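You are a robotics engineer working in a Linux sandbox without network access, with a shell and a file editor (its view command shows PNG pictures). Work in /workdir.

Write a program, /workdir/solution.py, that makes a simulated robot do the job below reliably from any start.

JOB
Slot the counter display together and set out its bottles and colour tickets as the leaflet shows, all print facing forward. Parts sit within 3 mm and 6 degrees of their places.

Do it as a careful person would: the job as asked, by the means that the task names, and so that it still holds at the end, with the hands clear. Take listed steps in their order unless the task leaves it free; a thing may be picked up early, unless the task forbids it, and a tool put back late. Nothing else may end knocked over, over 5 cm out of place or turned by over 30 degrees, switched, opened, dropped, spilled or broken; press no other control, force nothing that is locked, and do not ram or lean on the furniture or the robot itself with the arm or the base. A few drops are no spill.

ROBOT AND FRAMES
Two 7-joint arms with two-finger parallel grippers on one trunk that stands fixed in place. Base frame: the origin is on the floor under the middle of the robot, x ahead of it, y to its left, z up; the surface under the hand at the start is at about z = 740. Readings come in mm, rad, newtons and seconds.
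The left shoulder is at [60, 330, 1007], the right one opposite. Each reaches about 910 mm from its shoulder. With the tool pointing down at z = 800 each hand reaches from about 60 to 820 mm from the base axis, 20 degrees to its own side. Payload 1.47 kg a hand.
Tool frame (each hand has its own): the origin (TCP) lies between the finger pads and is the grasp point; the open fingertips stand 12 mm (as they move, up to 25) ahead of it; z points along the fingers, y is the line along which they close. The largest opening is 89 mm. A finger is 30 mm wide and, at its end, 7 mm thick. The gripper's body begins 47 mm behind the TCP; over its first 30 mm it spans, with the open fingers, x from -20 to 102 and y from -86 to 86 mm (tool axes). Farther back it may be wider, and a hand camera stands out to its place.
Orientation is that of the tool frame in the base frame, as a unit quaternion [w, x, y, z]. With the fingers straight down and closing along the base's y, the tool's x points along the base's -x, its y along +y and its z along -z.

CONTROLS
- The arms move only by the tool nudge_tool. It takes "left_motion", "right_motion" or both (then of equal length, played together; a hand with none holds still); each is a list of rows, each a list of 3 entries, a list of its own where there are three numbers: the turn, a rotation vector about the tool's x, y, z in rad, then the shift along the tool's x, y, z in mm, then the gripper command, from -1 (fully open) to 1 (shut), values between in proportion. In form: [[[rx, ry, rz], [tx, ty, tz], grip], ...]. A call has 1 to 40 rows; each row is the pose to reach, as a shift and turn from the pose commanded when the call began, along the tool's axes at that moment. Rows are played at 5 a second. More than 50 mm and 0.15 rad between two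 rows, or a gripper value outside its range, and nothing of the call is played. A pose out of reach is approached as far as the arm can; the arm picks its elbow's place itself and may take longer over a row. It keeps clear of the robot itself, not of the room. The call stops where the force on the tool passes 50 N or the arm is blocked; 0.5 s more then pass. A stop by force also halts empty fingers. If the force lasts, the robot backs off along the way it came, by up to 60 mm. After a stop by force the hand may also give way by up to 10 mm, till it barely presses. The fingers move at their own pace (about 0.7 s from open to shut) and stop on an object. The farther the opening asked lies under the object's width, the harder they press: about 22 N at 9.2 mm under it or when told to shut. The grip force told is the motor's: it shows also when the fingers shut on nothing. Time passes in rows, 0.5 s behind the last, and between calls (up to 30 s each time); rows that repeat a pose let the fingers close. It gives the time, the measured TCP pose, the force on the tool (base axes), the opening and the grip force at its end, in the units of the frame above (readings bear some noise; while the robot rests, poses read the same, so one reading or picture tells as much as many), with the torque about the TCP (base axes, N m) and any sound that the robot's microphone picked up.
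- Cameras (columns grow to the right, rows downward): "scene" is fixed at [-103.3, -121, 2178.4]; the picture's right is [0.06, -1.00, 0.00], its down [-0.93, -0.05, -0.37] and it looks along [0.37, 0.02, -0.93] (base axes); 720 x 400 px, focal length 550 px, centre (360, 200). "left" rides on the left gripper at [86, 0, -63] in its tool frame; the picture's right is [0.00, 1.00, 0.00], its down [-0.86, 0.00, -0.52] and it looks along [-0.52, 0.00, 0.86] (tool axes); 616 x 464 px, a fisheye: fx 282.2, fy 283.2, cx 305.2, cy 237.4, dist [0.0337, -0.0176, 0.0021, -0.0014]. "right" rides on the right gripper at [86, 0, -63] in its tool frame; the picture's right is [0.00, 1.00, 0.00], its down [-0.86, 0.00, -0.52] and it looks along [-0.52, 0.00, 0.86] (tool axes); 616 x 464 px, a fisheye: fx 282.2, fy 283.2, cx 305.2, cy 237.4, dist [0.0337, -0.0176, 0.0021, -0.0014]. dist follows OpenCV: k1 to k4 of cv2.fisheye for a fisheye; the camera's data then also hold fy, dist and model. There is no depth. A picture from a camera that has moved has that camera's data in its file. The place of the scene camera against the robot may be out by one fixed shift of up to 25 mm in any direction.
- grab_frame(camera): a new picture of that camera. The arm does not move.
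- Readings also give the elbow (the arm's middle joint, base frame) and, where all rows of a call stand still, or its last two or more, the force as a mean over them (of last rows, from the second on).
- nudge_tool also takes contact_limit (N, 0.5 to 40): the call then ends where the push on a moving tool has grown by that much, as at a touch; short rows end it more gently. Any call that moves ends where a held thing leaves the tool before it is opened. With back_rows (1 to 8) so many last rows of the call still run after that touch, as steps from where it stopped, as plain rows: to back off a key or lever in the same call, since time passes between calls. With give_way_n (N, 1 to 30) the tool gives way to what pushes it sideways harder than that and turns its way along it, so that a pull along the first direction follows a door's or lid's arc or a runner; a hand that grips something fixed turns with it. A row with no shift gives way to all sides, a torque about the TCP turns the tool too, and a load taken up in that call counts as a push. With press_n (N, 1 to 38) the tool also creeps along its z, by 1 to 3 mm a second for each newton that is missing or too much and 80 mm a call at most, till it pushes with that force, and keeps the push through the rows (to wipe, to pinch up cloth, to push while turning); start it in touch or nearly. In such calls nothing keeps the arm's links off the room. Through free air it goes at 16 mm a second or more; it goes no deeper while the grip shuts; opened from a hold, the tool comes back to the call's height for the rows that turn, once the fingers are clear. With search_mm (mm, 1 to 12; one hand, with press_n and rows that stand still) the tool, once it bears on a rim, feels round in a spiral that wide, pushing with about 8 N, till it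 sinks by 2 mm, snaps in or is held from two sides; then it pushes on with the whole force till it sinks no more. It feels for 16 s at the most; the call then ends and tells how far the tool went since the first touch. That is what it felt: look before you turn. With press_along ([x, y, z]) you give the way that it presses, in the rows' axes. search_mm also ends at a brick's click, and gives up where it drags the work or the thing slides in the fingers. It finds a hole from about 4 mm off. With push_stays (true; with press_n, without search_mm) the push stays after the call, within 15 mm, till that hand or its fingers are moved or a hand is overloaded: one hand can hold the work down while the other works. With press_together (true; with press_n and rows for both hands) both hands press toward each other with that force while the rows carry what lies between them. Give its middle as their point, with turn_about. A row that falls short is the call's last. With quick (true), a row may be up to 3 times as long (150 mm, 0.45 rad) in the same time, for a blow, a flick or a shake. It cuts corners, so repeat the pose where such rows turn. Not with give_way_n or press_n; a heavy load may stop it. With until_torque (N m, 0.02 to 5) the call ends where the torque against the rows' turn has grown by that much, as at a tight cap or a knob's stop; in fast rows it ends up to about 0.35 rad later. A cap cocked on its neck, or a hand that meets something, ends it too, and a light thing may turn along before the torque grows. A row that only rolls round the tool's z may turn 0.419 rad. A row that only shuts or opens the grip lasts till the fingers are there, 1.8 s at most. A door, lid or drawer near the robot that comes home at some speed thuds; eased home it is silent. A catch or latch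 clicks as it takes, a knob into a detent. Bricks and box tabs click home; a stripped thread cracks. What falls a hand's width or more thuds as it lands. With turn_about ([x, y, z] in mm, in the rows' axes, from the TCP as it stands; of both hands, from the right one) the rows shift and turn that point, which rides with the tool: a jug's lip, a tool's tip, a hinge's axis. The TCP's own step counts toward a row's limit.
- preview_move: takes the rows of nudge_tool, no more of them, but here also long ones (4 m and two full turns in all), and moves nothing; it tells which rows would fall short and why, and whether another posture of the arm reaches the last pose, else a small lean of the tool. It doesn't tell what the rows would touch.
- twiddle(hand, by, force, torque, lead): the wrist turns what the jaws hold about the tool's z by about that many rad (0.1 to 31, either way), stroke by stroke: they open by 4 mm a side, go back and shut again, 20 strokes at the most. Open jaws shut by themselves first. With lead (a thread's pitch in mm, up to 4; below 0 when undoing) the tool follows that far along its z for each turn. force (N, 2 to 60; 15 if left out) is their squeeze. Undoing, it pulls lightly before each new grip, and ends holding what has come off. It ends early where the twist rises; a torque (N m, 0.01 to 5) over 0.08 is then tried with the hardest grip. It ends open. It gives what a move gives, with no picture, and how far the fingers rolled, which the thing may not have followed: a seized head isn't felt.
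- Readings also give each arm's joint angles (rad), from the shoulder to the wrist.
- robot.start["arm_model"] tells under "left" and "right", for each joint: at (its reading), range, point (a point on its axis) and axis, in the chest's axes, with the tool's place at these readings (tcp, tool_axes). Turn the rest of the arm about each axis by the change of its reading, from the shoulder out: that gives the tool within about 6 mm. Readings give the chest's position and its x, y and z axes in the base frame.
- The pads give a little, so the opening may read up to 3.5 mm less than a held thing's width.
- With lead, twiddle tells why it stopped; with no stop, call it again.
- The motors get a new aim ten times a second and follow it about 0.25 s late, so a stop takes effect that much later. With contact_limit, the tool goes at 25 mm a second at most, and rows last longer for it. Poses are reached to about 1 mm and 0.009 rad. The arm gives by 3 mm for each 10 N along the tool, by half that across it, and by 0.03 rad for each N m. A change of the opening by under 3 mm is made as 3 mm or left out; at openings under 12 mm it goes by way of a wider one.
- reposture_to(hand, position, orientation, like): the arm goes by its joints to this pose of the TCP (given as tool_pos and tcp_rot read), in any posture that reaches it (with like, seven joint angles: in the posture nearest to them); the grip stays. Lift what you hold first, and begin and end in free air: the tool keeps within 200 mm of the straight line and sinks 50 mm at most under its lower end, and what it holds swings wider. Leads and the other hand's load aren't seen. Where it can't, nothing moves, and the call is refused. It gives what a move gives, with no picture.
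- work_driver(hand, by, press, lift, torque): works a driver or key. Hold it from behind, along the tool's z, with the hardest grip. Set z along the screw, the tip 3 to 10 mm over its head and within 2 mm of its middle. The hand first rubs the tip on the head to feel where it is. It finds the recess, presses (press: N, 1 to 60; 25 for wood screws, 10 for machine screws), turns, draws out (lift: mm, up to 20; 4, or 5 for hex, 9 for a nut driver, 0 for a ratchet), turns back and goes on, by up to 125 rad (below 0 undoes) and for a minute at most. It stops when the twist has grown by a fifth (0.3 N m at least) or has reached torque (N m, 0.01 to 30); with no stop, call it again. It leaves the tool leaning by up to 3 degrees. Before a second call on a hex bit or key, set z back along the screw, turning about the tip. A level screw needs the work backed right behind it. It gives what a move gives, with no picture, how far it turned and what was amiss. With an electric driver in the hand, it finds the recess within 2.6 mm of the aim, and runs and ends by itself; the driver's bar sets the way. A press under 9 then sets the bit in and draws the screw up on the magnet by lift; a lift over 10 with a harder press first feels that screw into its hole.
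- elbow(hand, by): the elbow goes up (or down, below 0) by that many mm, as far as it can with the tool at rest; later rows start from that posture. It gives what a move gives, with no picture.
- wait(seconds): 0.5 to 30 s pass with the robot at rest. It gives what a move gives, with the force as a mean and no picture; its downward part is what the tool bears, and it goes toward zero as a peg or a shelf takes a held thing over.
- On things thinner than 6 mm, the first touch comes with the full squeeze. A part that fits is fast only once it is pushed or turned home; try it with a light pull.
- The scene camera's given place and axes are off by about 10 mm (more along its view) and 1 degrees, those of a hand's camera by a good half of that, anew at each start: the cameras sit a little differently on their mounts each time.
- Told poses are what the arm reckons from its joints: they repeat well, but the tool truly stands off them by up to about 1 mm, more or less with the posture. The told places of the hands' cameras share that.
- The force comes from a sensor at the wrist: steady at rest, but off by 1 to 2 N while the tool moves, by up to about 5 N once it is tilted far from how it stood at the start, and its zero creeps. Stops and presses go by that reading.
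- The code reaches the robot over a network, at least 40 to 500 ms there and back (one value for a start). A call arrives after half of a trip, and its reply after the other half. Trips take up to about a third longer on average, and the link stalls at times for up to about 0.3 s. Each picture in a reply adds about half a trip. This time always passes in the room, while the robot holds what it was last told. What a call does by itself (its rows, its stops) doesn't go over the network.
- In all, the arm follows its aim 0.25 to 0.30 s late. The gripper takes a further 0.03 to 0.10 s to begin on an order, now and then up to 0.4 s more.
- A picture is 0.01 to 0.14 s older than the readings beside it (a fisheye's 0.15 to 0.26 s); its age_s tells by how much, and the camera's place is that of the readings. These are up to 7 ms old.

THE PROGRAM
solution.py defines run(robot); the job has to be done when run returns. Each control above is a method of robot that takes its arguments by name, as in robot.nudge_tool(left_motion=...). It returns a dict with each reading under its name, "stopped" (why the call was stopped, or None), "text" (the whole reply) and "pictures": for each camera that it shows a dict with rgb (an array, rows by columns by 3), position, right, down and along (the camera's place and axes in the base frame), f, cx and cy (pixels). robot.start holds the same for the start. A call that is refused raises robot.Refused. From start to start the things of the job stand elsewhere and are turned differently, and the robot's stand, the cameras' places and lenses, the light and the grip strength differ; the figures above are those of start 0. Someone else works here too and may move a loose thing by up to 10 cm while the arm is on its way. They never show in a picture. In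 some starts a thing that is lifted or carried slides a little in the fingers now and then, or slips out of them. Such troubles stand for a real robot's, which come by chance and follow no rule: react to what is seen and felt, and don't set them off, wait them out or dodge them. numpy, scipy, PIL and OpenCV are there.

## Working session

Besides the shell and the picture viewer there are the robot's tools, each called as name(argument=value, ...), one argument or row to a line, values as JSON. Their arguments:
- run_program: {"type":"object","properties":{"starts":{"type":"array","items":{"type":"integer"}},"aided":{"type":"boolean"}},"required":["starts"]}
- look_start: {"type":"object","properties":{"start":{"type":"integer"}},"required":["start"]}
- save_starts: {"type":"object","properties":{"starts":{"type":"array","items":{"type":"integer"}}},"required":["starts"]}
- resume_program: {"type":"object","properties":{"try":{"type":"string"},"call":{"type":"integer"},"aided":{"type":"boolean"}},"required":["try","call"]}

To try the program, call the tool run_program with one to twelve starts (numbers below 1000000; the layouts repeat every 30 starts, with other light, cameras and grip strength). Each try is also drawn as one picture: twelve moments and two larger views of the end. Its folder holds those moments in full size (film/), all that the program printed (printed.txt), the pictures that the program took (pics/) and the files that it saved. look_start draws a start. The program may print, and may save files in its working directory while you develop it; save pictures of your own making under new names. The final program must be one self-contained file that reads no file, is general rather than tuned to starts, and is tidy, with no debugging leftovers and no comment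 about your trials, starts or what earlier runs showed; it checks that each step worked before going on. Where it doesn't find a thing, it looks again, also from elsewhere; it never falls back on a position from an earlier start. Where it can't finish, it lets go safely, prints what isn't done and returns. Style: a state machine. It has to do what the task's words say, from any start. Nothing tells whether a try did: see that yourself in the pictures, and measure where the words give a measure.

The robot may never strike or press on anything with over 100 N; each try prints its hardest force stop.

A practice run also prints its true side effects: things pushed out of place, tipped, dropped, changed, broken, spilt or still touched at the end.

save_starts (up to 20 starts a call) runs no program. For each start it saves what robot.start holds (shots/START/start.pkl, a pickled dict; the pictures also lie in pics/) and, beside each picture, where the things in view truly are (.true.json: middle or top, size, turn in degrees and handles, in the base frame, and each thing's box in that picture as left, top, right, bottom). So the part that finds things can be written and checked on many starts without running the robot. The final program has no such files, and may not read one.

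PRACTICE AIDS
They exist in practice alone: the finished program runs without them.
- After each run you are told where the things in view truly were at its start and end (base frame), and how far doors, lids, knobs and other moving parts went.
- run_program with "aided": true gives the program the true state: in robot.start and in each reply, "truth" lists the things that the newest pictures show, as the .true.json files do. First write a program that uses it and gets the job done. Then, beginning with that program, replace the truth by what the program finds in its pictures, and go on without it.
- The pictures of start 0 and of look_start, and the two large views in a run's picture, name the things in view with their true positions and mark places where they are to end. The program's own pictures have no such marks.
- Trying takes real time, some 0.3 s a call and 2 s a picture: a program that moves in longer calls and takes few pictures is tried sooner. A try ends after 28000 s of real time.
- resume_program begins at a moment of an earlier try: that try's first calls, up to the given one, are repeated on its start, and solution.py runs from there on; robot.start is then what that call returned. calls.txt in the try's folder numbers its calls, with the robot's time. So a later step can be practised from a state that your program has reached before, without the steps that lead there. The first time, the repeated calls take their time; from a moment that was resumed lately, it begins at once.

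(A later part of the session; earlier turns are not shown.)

View /workdir/w/a.png

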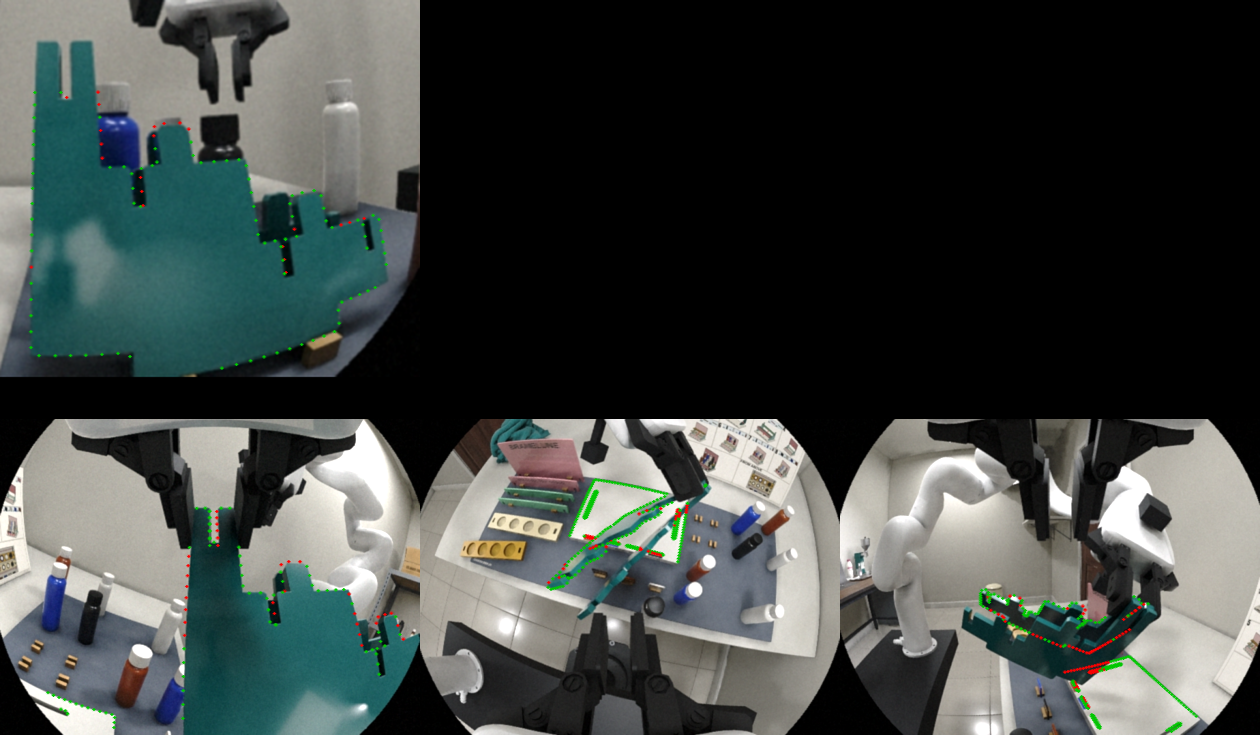

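```bash
cd /workdir && for s in 143 144 145 146 147 148; do echo "=== $s"; bash w/lg.sh 026_$s | cut -c1-160; done
```

```text
=== 143
 267 #128 f7 held 2 0.87 right side panel mv [ -0.2  -1.2 -14.2] [-0.4 -0.1 -0.1] 
 335 #183 TROUBLE the right side panel does not go in
     [right side panel: 18 contacts]
 518 #297 f16 held 2 0.77 rear rail mv [  0.4  -0.4 -13.7] [-0.2 -0.2  0. ]  l:0.6 r:0.2
 866 #500 STOP stopped in row 4 (left hand): the held thing left the tool; the commanded pose is now the measured o
 866 #500 TROUBLE the gold tier left the fingers
 897 #516 == search gold tier real 1860
 970 #549 NOTE back off gold tier
 973 #551 == search gold tier real 1949
1250 #706 STOP stopped in row 5 (right hand): the held thing left the tool; the commanded pose is now the measured 
1250 #706 TROUBLE the tall white bottle left the fingers
1262 #710 == search tall white bottle real 2357
1838 #1070 END [] troubles 3 pics 155 real 3212 MB 352
=== 144
     [header sign: 5 contacts]
     [black ticket: 5 contacts]
1521 #905 END [] troubles 0 pics 134 real 2775 MB 348
=== 145
 906 #496 f42 held 2 0.61 tall blue bottle mv [-4.6 -3.1 -2.8] [-1.4  2.  -0. ] 
1028 #553 STOP stopped in row 16 (right hand): the held thing left the tool; the commanded pose is now the measured
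1028 #553 SOUND heard: thud
1028 #553 TROUBLE the tall black bottle left the fingers
1043 #559 == search tall black bottle real 1959
     [black ticket: 5 contacts]
1755 #988 END [] troubles 1 pics 146 real 3060 MB 364
=== 146
1636 #905 END [] troubles 0 pics 134 real 2729 MB 348
=== 147
     [header sign: 9 contacts]
1893 #916 END [] troubles 0 pics 134 real 3191 MB 357
=== 148
     [header sign: 9 contacts]
1402 #856 END [] troubles 0 pics 134 real 2576 MB 351
```

```bash
cd /workdir && for s in 149 150 151 152 153; do echo "=== $s"; bash w/lg.sh 026_$s | cut -c1-160; done
```

```text
=== 149
     [left side panel: 7 contacts]
     [header sign: 6 contacts]
1835 #1029 END [] troubles 0 pics 134 real 3197 MB 348
=== 150
 507 #270 f21 inspect 2 0.93 header sign mv [-0.5 -1.   0.5] [-0.1  5.2 -0.1] [-18.9 289.  -17.5] r[-0.1  5.2 -0.1] 
 507 #270 misfit 1.2 5.23 header sign
1549 #907 END [] troubles 0 pics 134 real 2719 MB 357
=== 151
     [left side panel: 11 contacts]
     [header sign: 5 contacts]
 641 #340 NOTE no grasp header sign
    (x1 more)
 829 #423 STOP stopped in row 4 (left hand): the held thing left the tool; the commanded pose is now the measured o
 829 #423 TROUBLE the cream tier left the fingers
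 849 #433 == search cream tier real 1587
     [cream tier: 6 contacts]
     [gold tier: 5 contacts]
1256 #653 f50 hover 1 0.47 tall black bottle mv [ 0.8 -1.3 -8.8] [-0.4 -0.9 -0. ] [ -84.3 -436.4   -8.4] r[ 77.5  64.1 -76.5] 
1284 #656 f51 hover 1 0.61 tall black bottle mv [-0.9 -0.2  9.6] [ 0.1 -0.7  0. ] [ -86.3 -445.8   -7.5] r[ 77.   63.6 -77. ] 
1465 #736 STOP stopped in row 4 (left hand): the held thing left the tool; the commanded pose is now the measured o
1465 #736 TROUBLE the small amber bottle left the fingers
1475 #742 == search small amber bottle real 2578
2031 #1060 END [] troubles 2 pics 157 real 3428 MB 349
=== 152
 464 #273 TROUBLE the header sign does not go in
     [header sign: 17 contacts]
     [header sign: 6 contacts]
1432 #892 END [] troubles 1 pics 136 real 2699 MB 354
=== 153
 320 #160 f10 hover 1 0.92 middle rail mv [-1.4  1.6 -0.1] [0.  3.6 0.1] [-18.8 291.7 -18.2] r[-0.   0.9  0. ] 
 402 #205 TROUBLE the middle rail does not go in
     [middle rail: 11 contacts]
 489 #251 TROUBLE the middle rail does not go in
     [middle rail: 11 contacts]
 629 #330 misfit 1.54 2.86 rear rail
     [header sign: 5 contacts]
 729 #391 STOP stopped in row 9 (left hand): the held thing left the tool; the commanded pose is now the measured o
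 729 #391 TROUBLE the front sign left the fingers
 736 #395 == search front sign real 1613
 761 #407 found front sign [0.47, -0.83] [ 56.7 291.6  -7.1] r[  0.9 -32.5   0.4] 
1027 #535 STOP stopped in row 4 (left hand): the held thing left the tool; the commanded pose is now the measured o
1027 #535 TROUBLE the cream tier left the fingers
1041 #542 == search cream tier real 2128
1107 #562 f38 hover 1 0.08 cream tier mv [-5.6  3.1  0.1] [ 0.1 -0.   0.5] [160.9 227.8 -26. ] r[ 0.2  0.1 -1.5] 
1107 #562 == search cream tier real 2201
     [cream tier: 7 contacts]
     [white ticket: 8 contacts]
     [black ticket: 6 contacts]
2135 #1150 END [] troubles 4 pics 158 real 3890 MB 354
```

```bash
cd /workdir && ls && wc -l src/*.py && grep -n "def room_to_take" -A60 src/d_plan.py
```

```text
__pycache__
pics
runs
shots
solution.py
src
src_016
src_017
src_018
src_019
src_020
src_021
src_022
src_026
start0
w
   341 src/a_geometry.py
   367 src/b_vision.py
     8 src/build.py
   346 src/c_arm.py
   376 src/d_plan.py
    94 src/dev.py
   976 src/e_job.py
    18 src/resume.py
  2526 total
217:    def room_to_take(self, grasp):
218-        """The tightness on the way to the thing; with an odd grasp nothing else may come between the fingers."""
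219-        pose = grasp.taking(self.thing)
220-        cost = self.tightness(grasp.arm, pose, grasp.opening, grasp.way(self.thing))
221-        if cost < np.inf and grasp.odd and clearance(placed(raised(pose, 4), hand_boxes(grasp.width + 4)[:4]), self.obstacles) < 0:
222-            return np.inf
223-        return cost
224-
225-    def room_to_give(self, grasp):
226-        return self.tightness(grasp.arm, grasp.giving(self.goal), grasp.width + 5)
227-
228-    def direct(self, count):
229-        """The best grasps that bring the thing to its goal with one hand."""
230-        options, best = [], []
231-        for arm in self.arms:
232-            takes, tilts = self.take_costs(arm)
233-            for spin in spins(self.thing):
234-                costs = takes + self.give_costs(arm, spin)
235-                options += [self.grasp(arm, k, costs[k], tilts[k], spin) for k in np.nonzero(costs < np.inf)[0]]
236-        for grasp in options:
237-            grasp.cost += abs(wrapped(heading(grasp.giving(self.goal)) - heading(grasp.taking(self.thing)))) / 150
238-        for grasp in sorted(options, key=lambda grasp: grasp.cost):
239-            if len(best) >= count and grasp.cost >= best[count - 1].cost:
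240-                break
241-            grasp.cost += self.room_to_take(grasp)
242-            grasp.cost += self.room_to_give(grasp) if grasp.cost < np.inf else 0
243-            if grasp.cost < np.inf:
244-                best = sorted(best + [grasp], key=lambda grasp: grasp.cost)
245-        return best[:count]
246-
247-    @functools.cached_property
248-    def offers(self):
249-        """For each arm, easy poses in which to hold a thing out, and how awkward they are; low ones over the table count as better."""
250-        chance, offers = np.random.default_rng(0), {}
251-        for arm in self.arms:
252-            poses = np.tile(np.eye(4), (20000, 1, 1))
253-            poses[:, :3, :3] = Rotation.from_quat(chance.normal(size=(20000, 4))).as_matrix()
254-            poses[:, :3, 3] = chance.uniform((340, -140, 860), (640, 140, 1100), (20000, 3))
255-            poses[0] = arm.pose
256-            costs = np.maximum(arm.effort(poses), arm.effort(backed(poses, 55))) + (poses[:, 2, 3] - 860) / 100
257-            costs += 2 * ramp(poses[:, 0, 3] - self.room[0, 3], -140, -200)
258-            costs[0] -= 2
259-            offers[arm] = poses[costs < 7], costs[costs < 7]
260-        return offers
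261-
262-    def meeting(self, giver, taker, bound=np.inf):
263-        """How awkward it is to pass the thing from one grasp to another, and the thing's best pose for it."""
264-        gap = clearance(giver.hand(giver.width, 0), taker.hand(taker.opening, 0, 25))
265-        gap = min(gap, clearance(giver.hand(giver.width + 10, 0, 25), taker.hand(taker.width, 0))) if gap > 2 else gap
266-        if gap <= 2:
267-            return np.inf, None
268-        poses, costs = self.offers[giver.arm]
269-        poses = poses @ inverse(giver.grip)
270-        costs = costs + taker.arm.effort(poses @ taker.grip) + (max(0, 14 - gap) / 5) ** 2
271-        best = costs.argsort()[:min(8, (costs < bound).sum())]
272-        ways = [(grasp, grasp.stand_off(self.thing, other)) for grasp, other in ((giver, taker), (taker, giver)) if len(best)]
273-        for k in best:
274-            if all(grasp.arm.effort(backed(poses[k] @ grasp.grip, far)) < 9 for grasp, far in ways):
275-                one, two = ([grasp.arm.boxes(backed(poses[k] @ grasp.grip, back), grasp.opening) for back in (0, far)] for grasp, far in ways)
276-                pairs = (one[0], two[0]), (one[0], two[1]), (one[1], two[0])
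277-                if (clearance(joined(*one, *two, placed(poses[k], self.thing.shape.boxes)), self.obstacles) > 24
```

```bash
cd /workdir && cat src/d_plan.py
```

```text
# ---------------------------------------------------------------- places and grasps

MOST_TRIES, SCOOP_SLANT, SCOOP_BITE, SCOOP_DEEPER = 9, 40, 5., 24.


class Place:
    """Where a thing goes: its seat in the base's frame, and the things that take it there.

    stages are the heights over the seat at which it has to find its way into something, each with
    the direction in which it can miss: 'x', 'y' or 'xy'. entry is the point of each side panel that
    it meets first. step is its turn in the job; a place without one only serves for the time being.
    """

    def __init__(self, thing, seat, stages, takers=(), entry=None, step=0):
        self.thing, self.seat, self.stages, self.takers, self.entry = thing, seat, stages, takers, entry
        self.step, self.final, self.depth = step, step > 0, stages[0][0] if stages else 0
        self.tries, self.put_off, self.revived = 0 if step else 1, 0, False

    def revive(self):
        """Allows a few more tries."""
        self.tries, self.put_off = min(self.tries, MOST_TRIES - 3), min(self.put_off, 2)
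        self.thing.given_up, self.revived = False, True

    def goal(self, base):
        """The seat as the takers stand now."""
        nominal = base.pose @ self.seat
        if self.entry:
            left, right = (carried(inverse(nominal) @ panel.pose, self.entry) for panel in self.takers)
            middle = (left + right) / 2
            yaw = np.degrees(np.arctan2(right[0] - left[0], left[1] - right[1]))
            return nominal @ shift(middle[0], middle[1], middle[2] - self.depth) @ turn('z', yaw)
        if self.takers and self.takers[0].kind == 'tier':
            pockets = carried(self.takers[0].pose, [(0, y, 12 - POCKET_DEPTH) for y in COLUMNS])
            nominal[:3, 3] = pockets[np.linalg.norm(pockets - nominal[:3, 3], axis=1).argmin()]
        return nominal

    def misfit(self, base):
        """How far the thing is from its seat, in mm and in degrees."""
        off = inverse(base.pose @ self.seat) @ self.thing.pose
        period = 360 / len(spins(self.thing))
        twist = abs((heading(off) + period / 2) % period - period / 2) if period > 90 else 0
        axis = np.array([(0, 0, 0), (0, 0, self.thing.shape.height / 2)])
        return np.linalg.norm(carried(off, axis) - axis, axis=1).min(), max(twist, np.degrees(np.arccos(min(1, off[2, 2]))))

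    def is_filled(self, base):
        distance, angle = self.misfit(base)
        return distance < 2.8 and angle < 5.5


class Grasp:
    """A way to hold a thing: the arm, the tool's pose on the thing, and the poses at both ends.

    spin is the thing's turn about its upright at the goal, or None if the grasp only serves to hand it over.
    An odd grasp is none of those by which the thing is usually carried.
    """

    def __init__(self, arm, cost, grip, width, opening, odd, tilt=0, spin=None):
        self.arm, self.cost, self.grip, self.width, self.opening = arm, cost, grip, width, opening
        self.odd, self.tilt, self.spin = odd, tilt, spin

    def taking(self, thing):
        return thing.pose @ self.grip @ turn('x', self.tilt)

    def way(self, thing):
        """The direction from which the hand comes to take the thing."""
        return -self.taking(thing)[:3, 2] if thing.astray else UP

    def hand(self, opening, *distances):
        """The hand's boxes on the thing, drawn back by each of the distances."""
        return joined(*[placed(backed(self.grip, distance), hand_boxes(opening)) for distance in distances])

    def stand_off(self, thing, other):
        """How far the hand has to draw back to be well clear of the thing and of the other grasp's hand."""
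        both = joined(thing.shape.boxes, other.hand(other.width, 0))
        return next((far for far in range(40, 150, 10) if clearance(self.hand(self.opening, far), both) >= 22), 150)

    def giving(self, goal):
        return goal @ turn('z', self.spin) @ self.grip


def pinch(point, yaw, lean, width):
    """The tool's pose with the pads on the vertical through point, their lowest corner level with it."""
    pose = attitude(yaw, lean)
    along = -np.clip(lean, -45, 45) / 5
    corner = min((pose[:3, :3] @ [x - along, 0, 0])[2] for x in (-15, 15))
    return frame(np.array(point, float) - [0, 0, corner]) @ pose @ shift(-along, 0, -tip_length(width))


def hold_cost(thing, grip, width):
    """How badly the pads hold a plate: little of it between them, or its weight far to one side."""
    pads = np.array([(x, 0, tip_length(width) - z) for x in around(12, 6) for z in np.arange(3, 38, 6)])
    touching = carried(grip, pads)
    touching = touching[inside(touching, thing.shape.boxes)]
    if len(touching) < 9 or clearance(placed(grip, hand_boxes(width)[8:]), thing.shape.boxes) < 4:
        return np.inf
    lever = np.linalg.norm((touching.mean(0) - thing.shape.middle)[:2])
    return (len(pads) / len(touching) - 1) + (lever / 40) ** 2


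def grips(thing):
    """Yields (cost, tool's pose on the thing, width there, opening to come and go with)."""
    height, leans = thing.shape.height, (0, 10, -10, 20, -20, 30, -30, 40, 50, 60, 72, 85)
    if thing.kind in ('panel', 'strip'):
        if thing.kind == 'panel':
            width, yaws, points = 6, (0, 180), [(x, 0, z) for x in (-2, 10, 22) for z in (46, 58)]
        else:
            bites = {32: (26, 22, 14), 44: (32, 25, 14), 160: (40, 55, 28)}[round(height)]
            width, yaws, points = 4, (90, 270), [(0, y, height - bite) for y in around(75, 15) for bite in bites]
        for point, yaw, lean in itertools.product(points, yaws, leans):
            grip = pinch(point, yaw, lean, width)
            yield hold_cost(thing, grip, width) + (lean / 30) ** 2, grip, width, width + (22 if height > 150 else 14)
    elif thing.kind == 'tier':
        inner = np.sqrt(POCKET_RADIUS[thing.colour] ** 2 - 15 ** 2)
        for side, y, yaw in itertools.product((-1, 1), COLUMNS, (90, 270)):
            yield (y / 50) ** 2, pinch((side * (25 + inner) / 2, y, 12.8 - POCKET_DEPTH), yaw, 0, 25 - inner), 25 - inner, 33 - inner
    elif thing.kind == 'ticket':
        for x, (yaw, lean) in itertools.product((-3, -8), ((0, -8), (0, -14), (0, -22), (180, 30), (180, 40))):
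            yield (lean / 25) ** 2 + (x / 8) ** 2, pinch((x, 0, TICKET_DEPTH + 3), yaw, lean, 34), 34, 42
    else:
        for yaw, lean in itertools.product(range(0, 360, 15), (0, 12, -12, 22, -22, 32, 42, 52)):
            grip = pinch((0, 0, height - CAP_HEIGHT), yaw, lean, 2 * CAP_RADIUS)
            yield ((lean - 12) / 30) ** 2, grip, 2 * CAP_RADIUS, 2 * CAP_RADIUS + 16


def body_grips(bottle):
    """Grips on a bottle's body, like those of grips(); the best come from the side that is on top, and open wide."""
    up, width = np.degrees(np.arctan2(bottle.pose[2, 1], bottle.pose[2, 0])), bottle.diameter
    for share, aside, (yaw, sign), lean, (bite, play) in itertools.product(
            (.16, .35, .55, .65), (0, 20, -20, 60, -60, 120, -120, 180), ((0, 1), (180, -1)), (45, 55, 68, 78, 88, 110, 135), ((11, 18), (8, 9))):
        past = (bite - 15 * abs(np.cos(np.radians(lean)))) / np.sin(np.radians(lean))
        grip = shift(0, 0, share * bottle.shape.height) @ attitude(up + aside + yaw, sign * lean) @ shift(0, 0, past - tip_length(width))
        if play > 9 or abs(aside) < 60:
            yield (min(lean, 90) / 60) ** 2 + 2 * (.65 - share) + bool(aside) + (18 - play) / 6, grip, width, width + play


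@functools.cache
def side_grips(shape):
    """Grips from all sides, by the faces or from edge to edge, like those of grips(); across the edges also aslant."""
    found, pads = [], np.array([(x, 0, tip_length(18) - z) for x in around(17.5, 2.5) for z in np.arange(-2.25, 38, 1.5)])
    proper = (abs(pads[:, 0]) < 14) & (pads[:, 2] < tip_length(18))
    flats = SIDES[abs(SIDES[:, shape.half.argmin(), 2]) > .5]
    for side, slant in [*itertools.product(SIDES, [0]), *itertools.product(flats, (-24, 24))]:
        side = shift(0, 0, shape.height / 2) @ side @ turn('x', slant)
        boxes = placed(inverse(side), shape.boxes)
        low, high = boxes[:, 0] - extents(boxes), boxes[:, 0] + extents(boxes)
        depths = {max(high[:, 2].max() - bite, low[:, 2].min() + .6) for bite in ((99,) if slant else (12, 28, 45))}
        for x, z, lean in itertools.product(np.linspace(low[:, 0].min(), high[:, 0].max(), 11), depths, (0, 20, -20, 40, -40)):
            points = carried(pinch((x, 0, z), 0, lean, 18), pads)
            over = ((points[:, None] >= low) & (points[:, None] <= high))[..., ::2].all(2)
            near, far = low[over.any(0), 1].min(initial=999), high[over.any(0), 1].max(initial=-999)
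            patch = points[proper & (over & (low[:, 1] < near + .5)).any(1) & (over & (high[:, 1] > far - .5)).any(1), ::2]
            if len(patch) >= 5 and far - near < 72:
                grip, width = side @ pinch((x, (near + far) / 2, z), 0, lean, far - near), far - near
                if clearance(placed(grip, joined(hand_boxes(width + 16), hand_boxes(width + 1)[8:])), shape.boxes) > 3:
                    lever = np.linalg.norm(patch.mean(0) - carried(inverse(side), shape.middle)[::2])
                    strain = shape.weight * lever / np.linalg.norm(patch - patch.mean(0), axis=1).mean()
                    found.append((25 / len(patch) + (strain / (3 if slant else 9)) ** 2 + (lean / 35) ** 2 + abs(slant) / 4, grip, width, width + 16))
    return found


def spins(thing):
    """Turns about its own upright that leave a thing looking the same."""
    return {'bottle': range(0, 360, 15), 'tier': (0, 180)}.get(thing.kind, (0,))


def perch(arm, pose, height, obstacles, opening, gap, way=UP):
    """A pose about height over another, a little to the front if need be, with room all round; or None."""
    for back, more in ((0, 0), (18, 0), (0, 25), (18, 25), (0, 60), (0, 110)):
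        there = arm.eased(shift(-back, 0, 0) @ raised(pose, height + more, way))
        if arm.strain(there) < np.inf and arm.gap(there, obstacles, opening) >= gap:
            return there
    return None


class Planner:
    """Finds the least awkward grasps that are in reach and have room, both at a thing and at its goal."""

    def __init__(self, arms, place, goal, obstacles, room):
        self.arms, self.thing, self.goal, self.depth, self.obstacles = arms, place.thing, goal, place.depth, obstacles
        thing, self.known, self.room = self.thing, {}, room
        self.grips = [(*grip, False) for grip in grips(thing) if grip[0] < np.inf]
        if thing.astray or thing.lies():
            self.grips += [(*grip, True) for grip in (body_grips(thing) if thing.kind == 'bottle' else side_grips(thing.shape))]
        self.costs, self.poses, _, _, odd = map(np.array, zip(*self.grips))
        self.no_start = np.where(~odd & (thing.kind == 'bottle' and thing.lies()), np.inf, 0)
        self.no_end = np.where(odd & (place.final or thing.kind in ('panel', 'strip')), np.inf, 0)

    def grasp(self, arm, index, cost, tilt=0, spin=None):
        return Grasp(arm, self.costs[index] + cost, *self.grips[index][1:], tilt, spin)

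    def reach(self, arm, poses, lift):
        measure = arm.effort if self.thing.astray else arm.strain
        return np.maximum(measure(poses), measure(raised(poses, lift))) + (np.maximum(0, -arm.side * poses[:, 1, 3]) / 130) ** 2

    def take_costs(self, arm):
        """How awkward each grip is at the thing, and the tilt that makes it least so."""
        tilts = np.array({'strip': (0, 2, -2, 4, -4), 'tier': (0, 3, -3, 6, -6, 10, -10)}.get(self.thing.kind, (0,)))
        tilts = tilts[:1] if self.thing.astray else tilts
        costs = np.array([self.reach(arm, self.thing.pose @ self.poses @ turn('x', tilt), 14) + abs(tilt) for tilt in tilts]) / 2
        return costs.min(0) + self.no_start, tilts[costs.argmin(0)]

    def give_costs(self, arm, spin):
        return self.reach(arm, self.goal @ turn('z', spin) @ self.poses, self.depth + 18) + self.no_end

    def tightness(self, arm, pose, opening, way=UP):
        """How little room a hand has on its way to a pose; where it feels its way, it may touch at the end."""
        key = arm, pose.round(1).tobytes(), opening, way is UP
            around_it = joined(self.obstacles, *[grown(other.boxes(other.rest), 30) for other in self.arms if other is not arm])
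            gaps = [clearance(arm.boxes(raised(pose, height, way), opening), around_it) for height in (0, 16, 34) + (6,) * (way is not UP)]
            possible = min(gaps) >= (-2.5 if way is UP else -1) and arm.strain(arm.eased(raised(pose, 50, way))) < np.inf
            self.known[key] = (max(0, 7 - min(gaps[way is not UP:])) / 2) ** 2 if possible else np.inf

    def room_to_take(self, grasp):
        """The tightness on the way to the thing; with an odd grasp nothing else may come between the fingers."""
        pose = grasp.taking(self.thing)
        cost = self.tightness(grasp.arm, pose, grasp.opening, grasp.way(self.thing))
        if cost < np.inf and grasp.odd and clearance(placed(raised(pose, 4), hand_boxes(grasp.width + 4)[:4]), self.obstacles) < 0:
            return np.inf
        return cost

    def room_to_give(self, grasp):
        return self.tightness(grasp.arm, grasp.giving(self.goal), grasp.width + 5)

    def direct(self, count):
        """The best grasps that bring the thing to its goal with one hand."""
        options, best = [], []
        for arm in self.arms:
            takes, tilts = self.take_costs(arm)
            for spin in spins(self.thing):
                costs = takes + self.give_costs(arm, spin)
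                options += [self.grasp(arm, k, costs[k], tilts[k], spin) for k in np.nonzero(costs < np.inf)[0]]
        for grasp in options:
            grasp.cost += abs(wrapped(heading(grasp.giving(self.goal)) - heading(grasp.taking(self.thing)))) / 150
        for grasp in sorted(options, key=lambda grasp: grasp.cost):
            if len(best) >= count and grasp.cost >= best[count - 1].cost:
                break
            grasp.cost += self.room_to_take(grasp)
            grasp.cost += self.room_to_give(grasp) if grasp.cost < np.inf else 0
            if grasp.cost < np.inf:
                best = sorted(best + [grasp], key=lambda grasp: grasp.cost)
        return best[:count]

    def offers(self):
        """For each arm, easy poses in which to hold a thing out, and how awkward they are; low ones over the table count as better."""
        chance, offers = np.random.default_rng(0), {}
        for arm in self.arms:
            poses = np.tile(np.eye(4), (20000, 1, 1))
            poses[:, :3, :3] = Rotation.from_quat(chance.normal(size=(20000, 4))).as_matrix()
            poses[:, :3, 3] = chance.uniform((340, -140, 860), (640, 140, 1100), (20000, 3))
            poses[0] = arm.pose
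            costs = np.maximum(arm.effort(poses), arm.effort(backed(poses, 55))) + (poses[:, 2, 3] - 860) / 100
            costs += 2 * ramp(poses[:, 0, 3] - self.room[0, 3], -140, -200)
            costs[0] -= 2
            offers[arm] = poses[costs < 7], costs[costs < 7]
        return offers

    def meeting(self, giver, taker, bound=np.inf):
        """How awkward it is to pass the thing from one grasp to another, and the thing's best pose for it."""
        gap = clearance(giver.hand(giver.width, 0), taker.hand(taker.opening, 0, 25))
        gap = min(gap, clearance(giver.hand(giver.width + 10, 0, 25), taker.hand(taker.width, 0))) if gap > 2 else gap
        if gap <= 2:
            return np.inf, None
        poses, costs = self.offers[giver.arm]
        poses = poses @ inverse(giver.grip)
        costs = costs + taker.arm.effort(poses @ taker.grip) + (max(0, 14 - gap) / 5) ** 2
        best = costs.argsort()[:min(8, (costs < bound).sum())]
        ways = [(grasp, grasp.stand_off(self.thing, other)) for grasp, other in ((giver, taker), (taker, giver)) if len(best)]
        for k in best:
            if all(grasp.arm.effort(backed(poses[k] @ grasp.grip, far)) < 9 for grasp, far in ways):
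                one, two = ([grasp.arm.boxes(backed(poses[k] @ grasp.grip, back), grasp.opening) for back in (0, far)] for grasp, far in ways)
                pairs = (one[0], two[0]), (one[0], two[1]), (one[1], two[0])
                if (clearance(joined(*one, *two, placed(poses[k], self.thing.shape.boxes)), self.obstacles) > 24
                        and all(min(clearance(a[-5:], b), clearance(a, b[-5:])) > 25 for a, b in pairs)):
                    return costs[k], poses[k]
        return np.inf, None

    def relays(self, count, held=None):
        """The best chains of grasps that bring the thing to its goal from hand to hand, by a random search."""
        chance, best, draws = np.random.default_rng(0), [], 2000

        def drawn(arm, costs, turns=(None,)):
            odds = np.exp(-(self.costs + costs) / 2.5).ravel()
            picks = chance.choice(len(odds), draws, p=odds / odds.sum()) if odds.any() else ()
            grasps = {k: self.grasp(arm, k % len(self.costs), costs.flat[k], 0, turns[k // len(self.costs)]) for k in set(picks)}
            return [grasps[k] for k in picks]

        for length, arms in itertools.product((2, 3), (self.arms, self.arms[::-1])):
            if held and held.arm is not arms[0] or length == 3 and best and best[0][0] < 18:
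                continue
            last, turns = arms[1 - length % 2], spins(self.thing)
            firsts = [held] * draws if held else drawn(arms[0], self.take_costs(arms[0])[0])
            middles = [drawn(arms[1], 0 * self.costs)] * (length - 2)
            lasts = drawn(last, np.array([self.give_costs(last, spin) for spin in turns]), turns)
            for chain in dict.fromkeys(zip(firsts, *middles, lasts)):
                cost, bound = sum(grasp.cost for grasp in chain) + 3 * (length - 2), best[count - 1][0] if len(best) >= count else 50
                cost += self.room_to_take(chain[0]) if cost < bound and not held else 0
                cost += self.room_to_give(chain[-1]) if cost < bound else 0
                for giver, taker in zip(chain, chain[1:]):
                    cost += self.meeting(giver, taker, bound - cost)[0] if cost < bound else 0
                if cost < bound:
                    best = sorted(best + [(cost, chain)], key=lambda result: result[0])
        DEV.relays(best[:count])  #DEV
        return [chain for _, chain in best[:count]]

    def scoops(self, pose):
        """Ways to get a finger under an edge of a plate at a pose, and to swing it up about the opposite edge; best first.

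        Each is the grasp that the plate then stands ready for, and the tool's poses on the way there.
        """
        shape, found = self.thing.shape, []
        for arm, side, aside in itertools.product(self.arms, SIDES[abs(SIDES[:, shape.half.argmin(), 1]) > .5], (0, -25, 25, -50, 50)):
            _, thick, deep = abs(shape.half @ side[:3, :3])
            edge = shift(0, 0, shape.height / 2) @ side @ shift(aside, 0, -deep)
            up, slope = np.sign((pose @ edge)[2, 1]), np.degrees(np.arcsin(-(pose @ edge)[2, 2]))
            hinge = pose @ edge @ shift(0, -up * thick, 2 * deep)

            def swung(angle):
                slant = max(SCOOP_SLANT - angle, 0)
                corner = hinge @ turn('x', up * (angle - slope)) @ shift(0, 0, -2 * deep) @ turn('x', up * slant)
                return corner @ shift(0, up * (thick + slant / 7), SCOOP_BITE - tip_length(2 * thick))

            if abs(slope) < SCOOP_SLANT and arm.gap(swung(slope), self.obstacles, 16) > -1.5:
                poses = np.array([swung(angle) for angle in np.linspace(slope, 55, 12)])
                cost = arm.effort(np.array([raised(poses[0], 40), *poses])).max() + deep / 40 + abs(aside) / 15
                if cost < 25 and all(arm.gap(there, self.obstacles, 16) > 3 for there in poses[1:]):
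                    grip = edge @ shift(0, 0, SCOOP_BITE + SCOOP_DEEPER - tip_length(2 * thick))
                    found.append((Grasp(arm, cost, grip, 2 * thick, 16, True), list(poses)))
        return sorted(found, key=lambda way: way[0].cost)

    def pushes(self):
        """Yields ways to push a flat-lying thing to where it is easier to take: the arm, its first and its last pose."""
        thing, shape, boxes = self.thing, self.thing.shape, self.thing.boxes()
        standing = self.obstacles[(self.obstacles[:, 0] + extents(self.obstacles))[:, 2] > self.room[2, 3] + MAT_Z + 4]
        rise = (boxes[:, 0] + extents(boxes))[:, 2].max() - thing.middle()[2]

        def gap(step):
            return clearance(placed(frame(step), boxes), standing, 45)

        def ease(step):
            return 45 * bool(self.scoops(frame(step) @ thing.pose)) if np.median(shape.half) > 75 else gap(step)

        steps, least, needed = [], min(gap(0 * UP), 0) - 1, ease(0 * UP) + 12
        for way, _ in compass(36) if rise < shape.half.min() + 12 else ():
            for far in itertools.takewhile(lambda far: gap(way * far) > least, range(10, 260, 10)):
                end = carried(inverse(self.room), thing.middle() + way * far) * (1, 1, 0)
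                if far % 20 == 0 and inside(end[None], grown(MAT, (-30, -30, 50)))[0] and ease(way * far) >= needed:
                    steps.append((far / 12 - ease(way * far), way, far))
        for _, way, far in sorted(steps, key=lambda step: step[0])[:40]:
            for lean, yaw, arm in itertools.product((0, 20, -20), range(0, 360, 90), self.arms):
                pose = pinch(thing.middle() - UP * min(rise, 9), np.degrees(np.arctan2(way[1], way[0])) + yaw, lean, 0)
                back = next(back for back in itertools.count(10, 3) if clearance(placed(raised(pose, -back, way), hand_boxes(0)), boxes) > 4)
                poses = np.array([raised(pose, along - back, way) for along in np.linspace(0, far + 4, 9)])
                if arm.strain(poses).max() < 4 and all(arm.gap(pose, standing, 0) > 2 for pose in poses):
                    yield arm, poses[0], poses[-1]


def viewpoints(arm, focus, azimuth, slope, distance, roll=None):
    """Tool poses whose camera sees the focus, best first: looking along azimuth, slope degrees down."""
    wish = carried(turn('z', azimuth) @ turn('y', slope), (1, 0, 0))
    roll, leeway, options = (arm.posture(arm.pose)[3], 150, []) if roll is None else (roll, 12, [])
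    for yaw, lean in itertools.product(range(0, 360, 15), (-48, -36, -24, -12, 0, 15, 30, 45, 60)):
        pose = attitude(yaw, lean)
        for aside, dip in itertools.product((0, -22, 22), (-15, 3)):
            ray = carried(pose @ turn('y', dip) @ turn('x', aside), (0, 0, 1))
            off = np.degrees(np.arccos(min(1, ray @ wish)))
            for scale in (1, 1.25, 1.55, 1.95) if off < 42 else ():
                there = frame(focus - ray * distance * scale - pose[:3, :3] @ CAMERA_PLACE) @ pose
                options.append(((off / 14) ** 2 + (aside / 30) ** 2 + .4 * (dip > 0) + 4 * (scale - 1), there))
    costs, poses = map(np.array, zip(*options))
    costs += 2.5 * arm.strain(poses) + abs(arm.posture(poses)[3] - roll) / leeway
    return poses[costs.argsort()[:np.isfinite(costs).sum()]]
```

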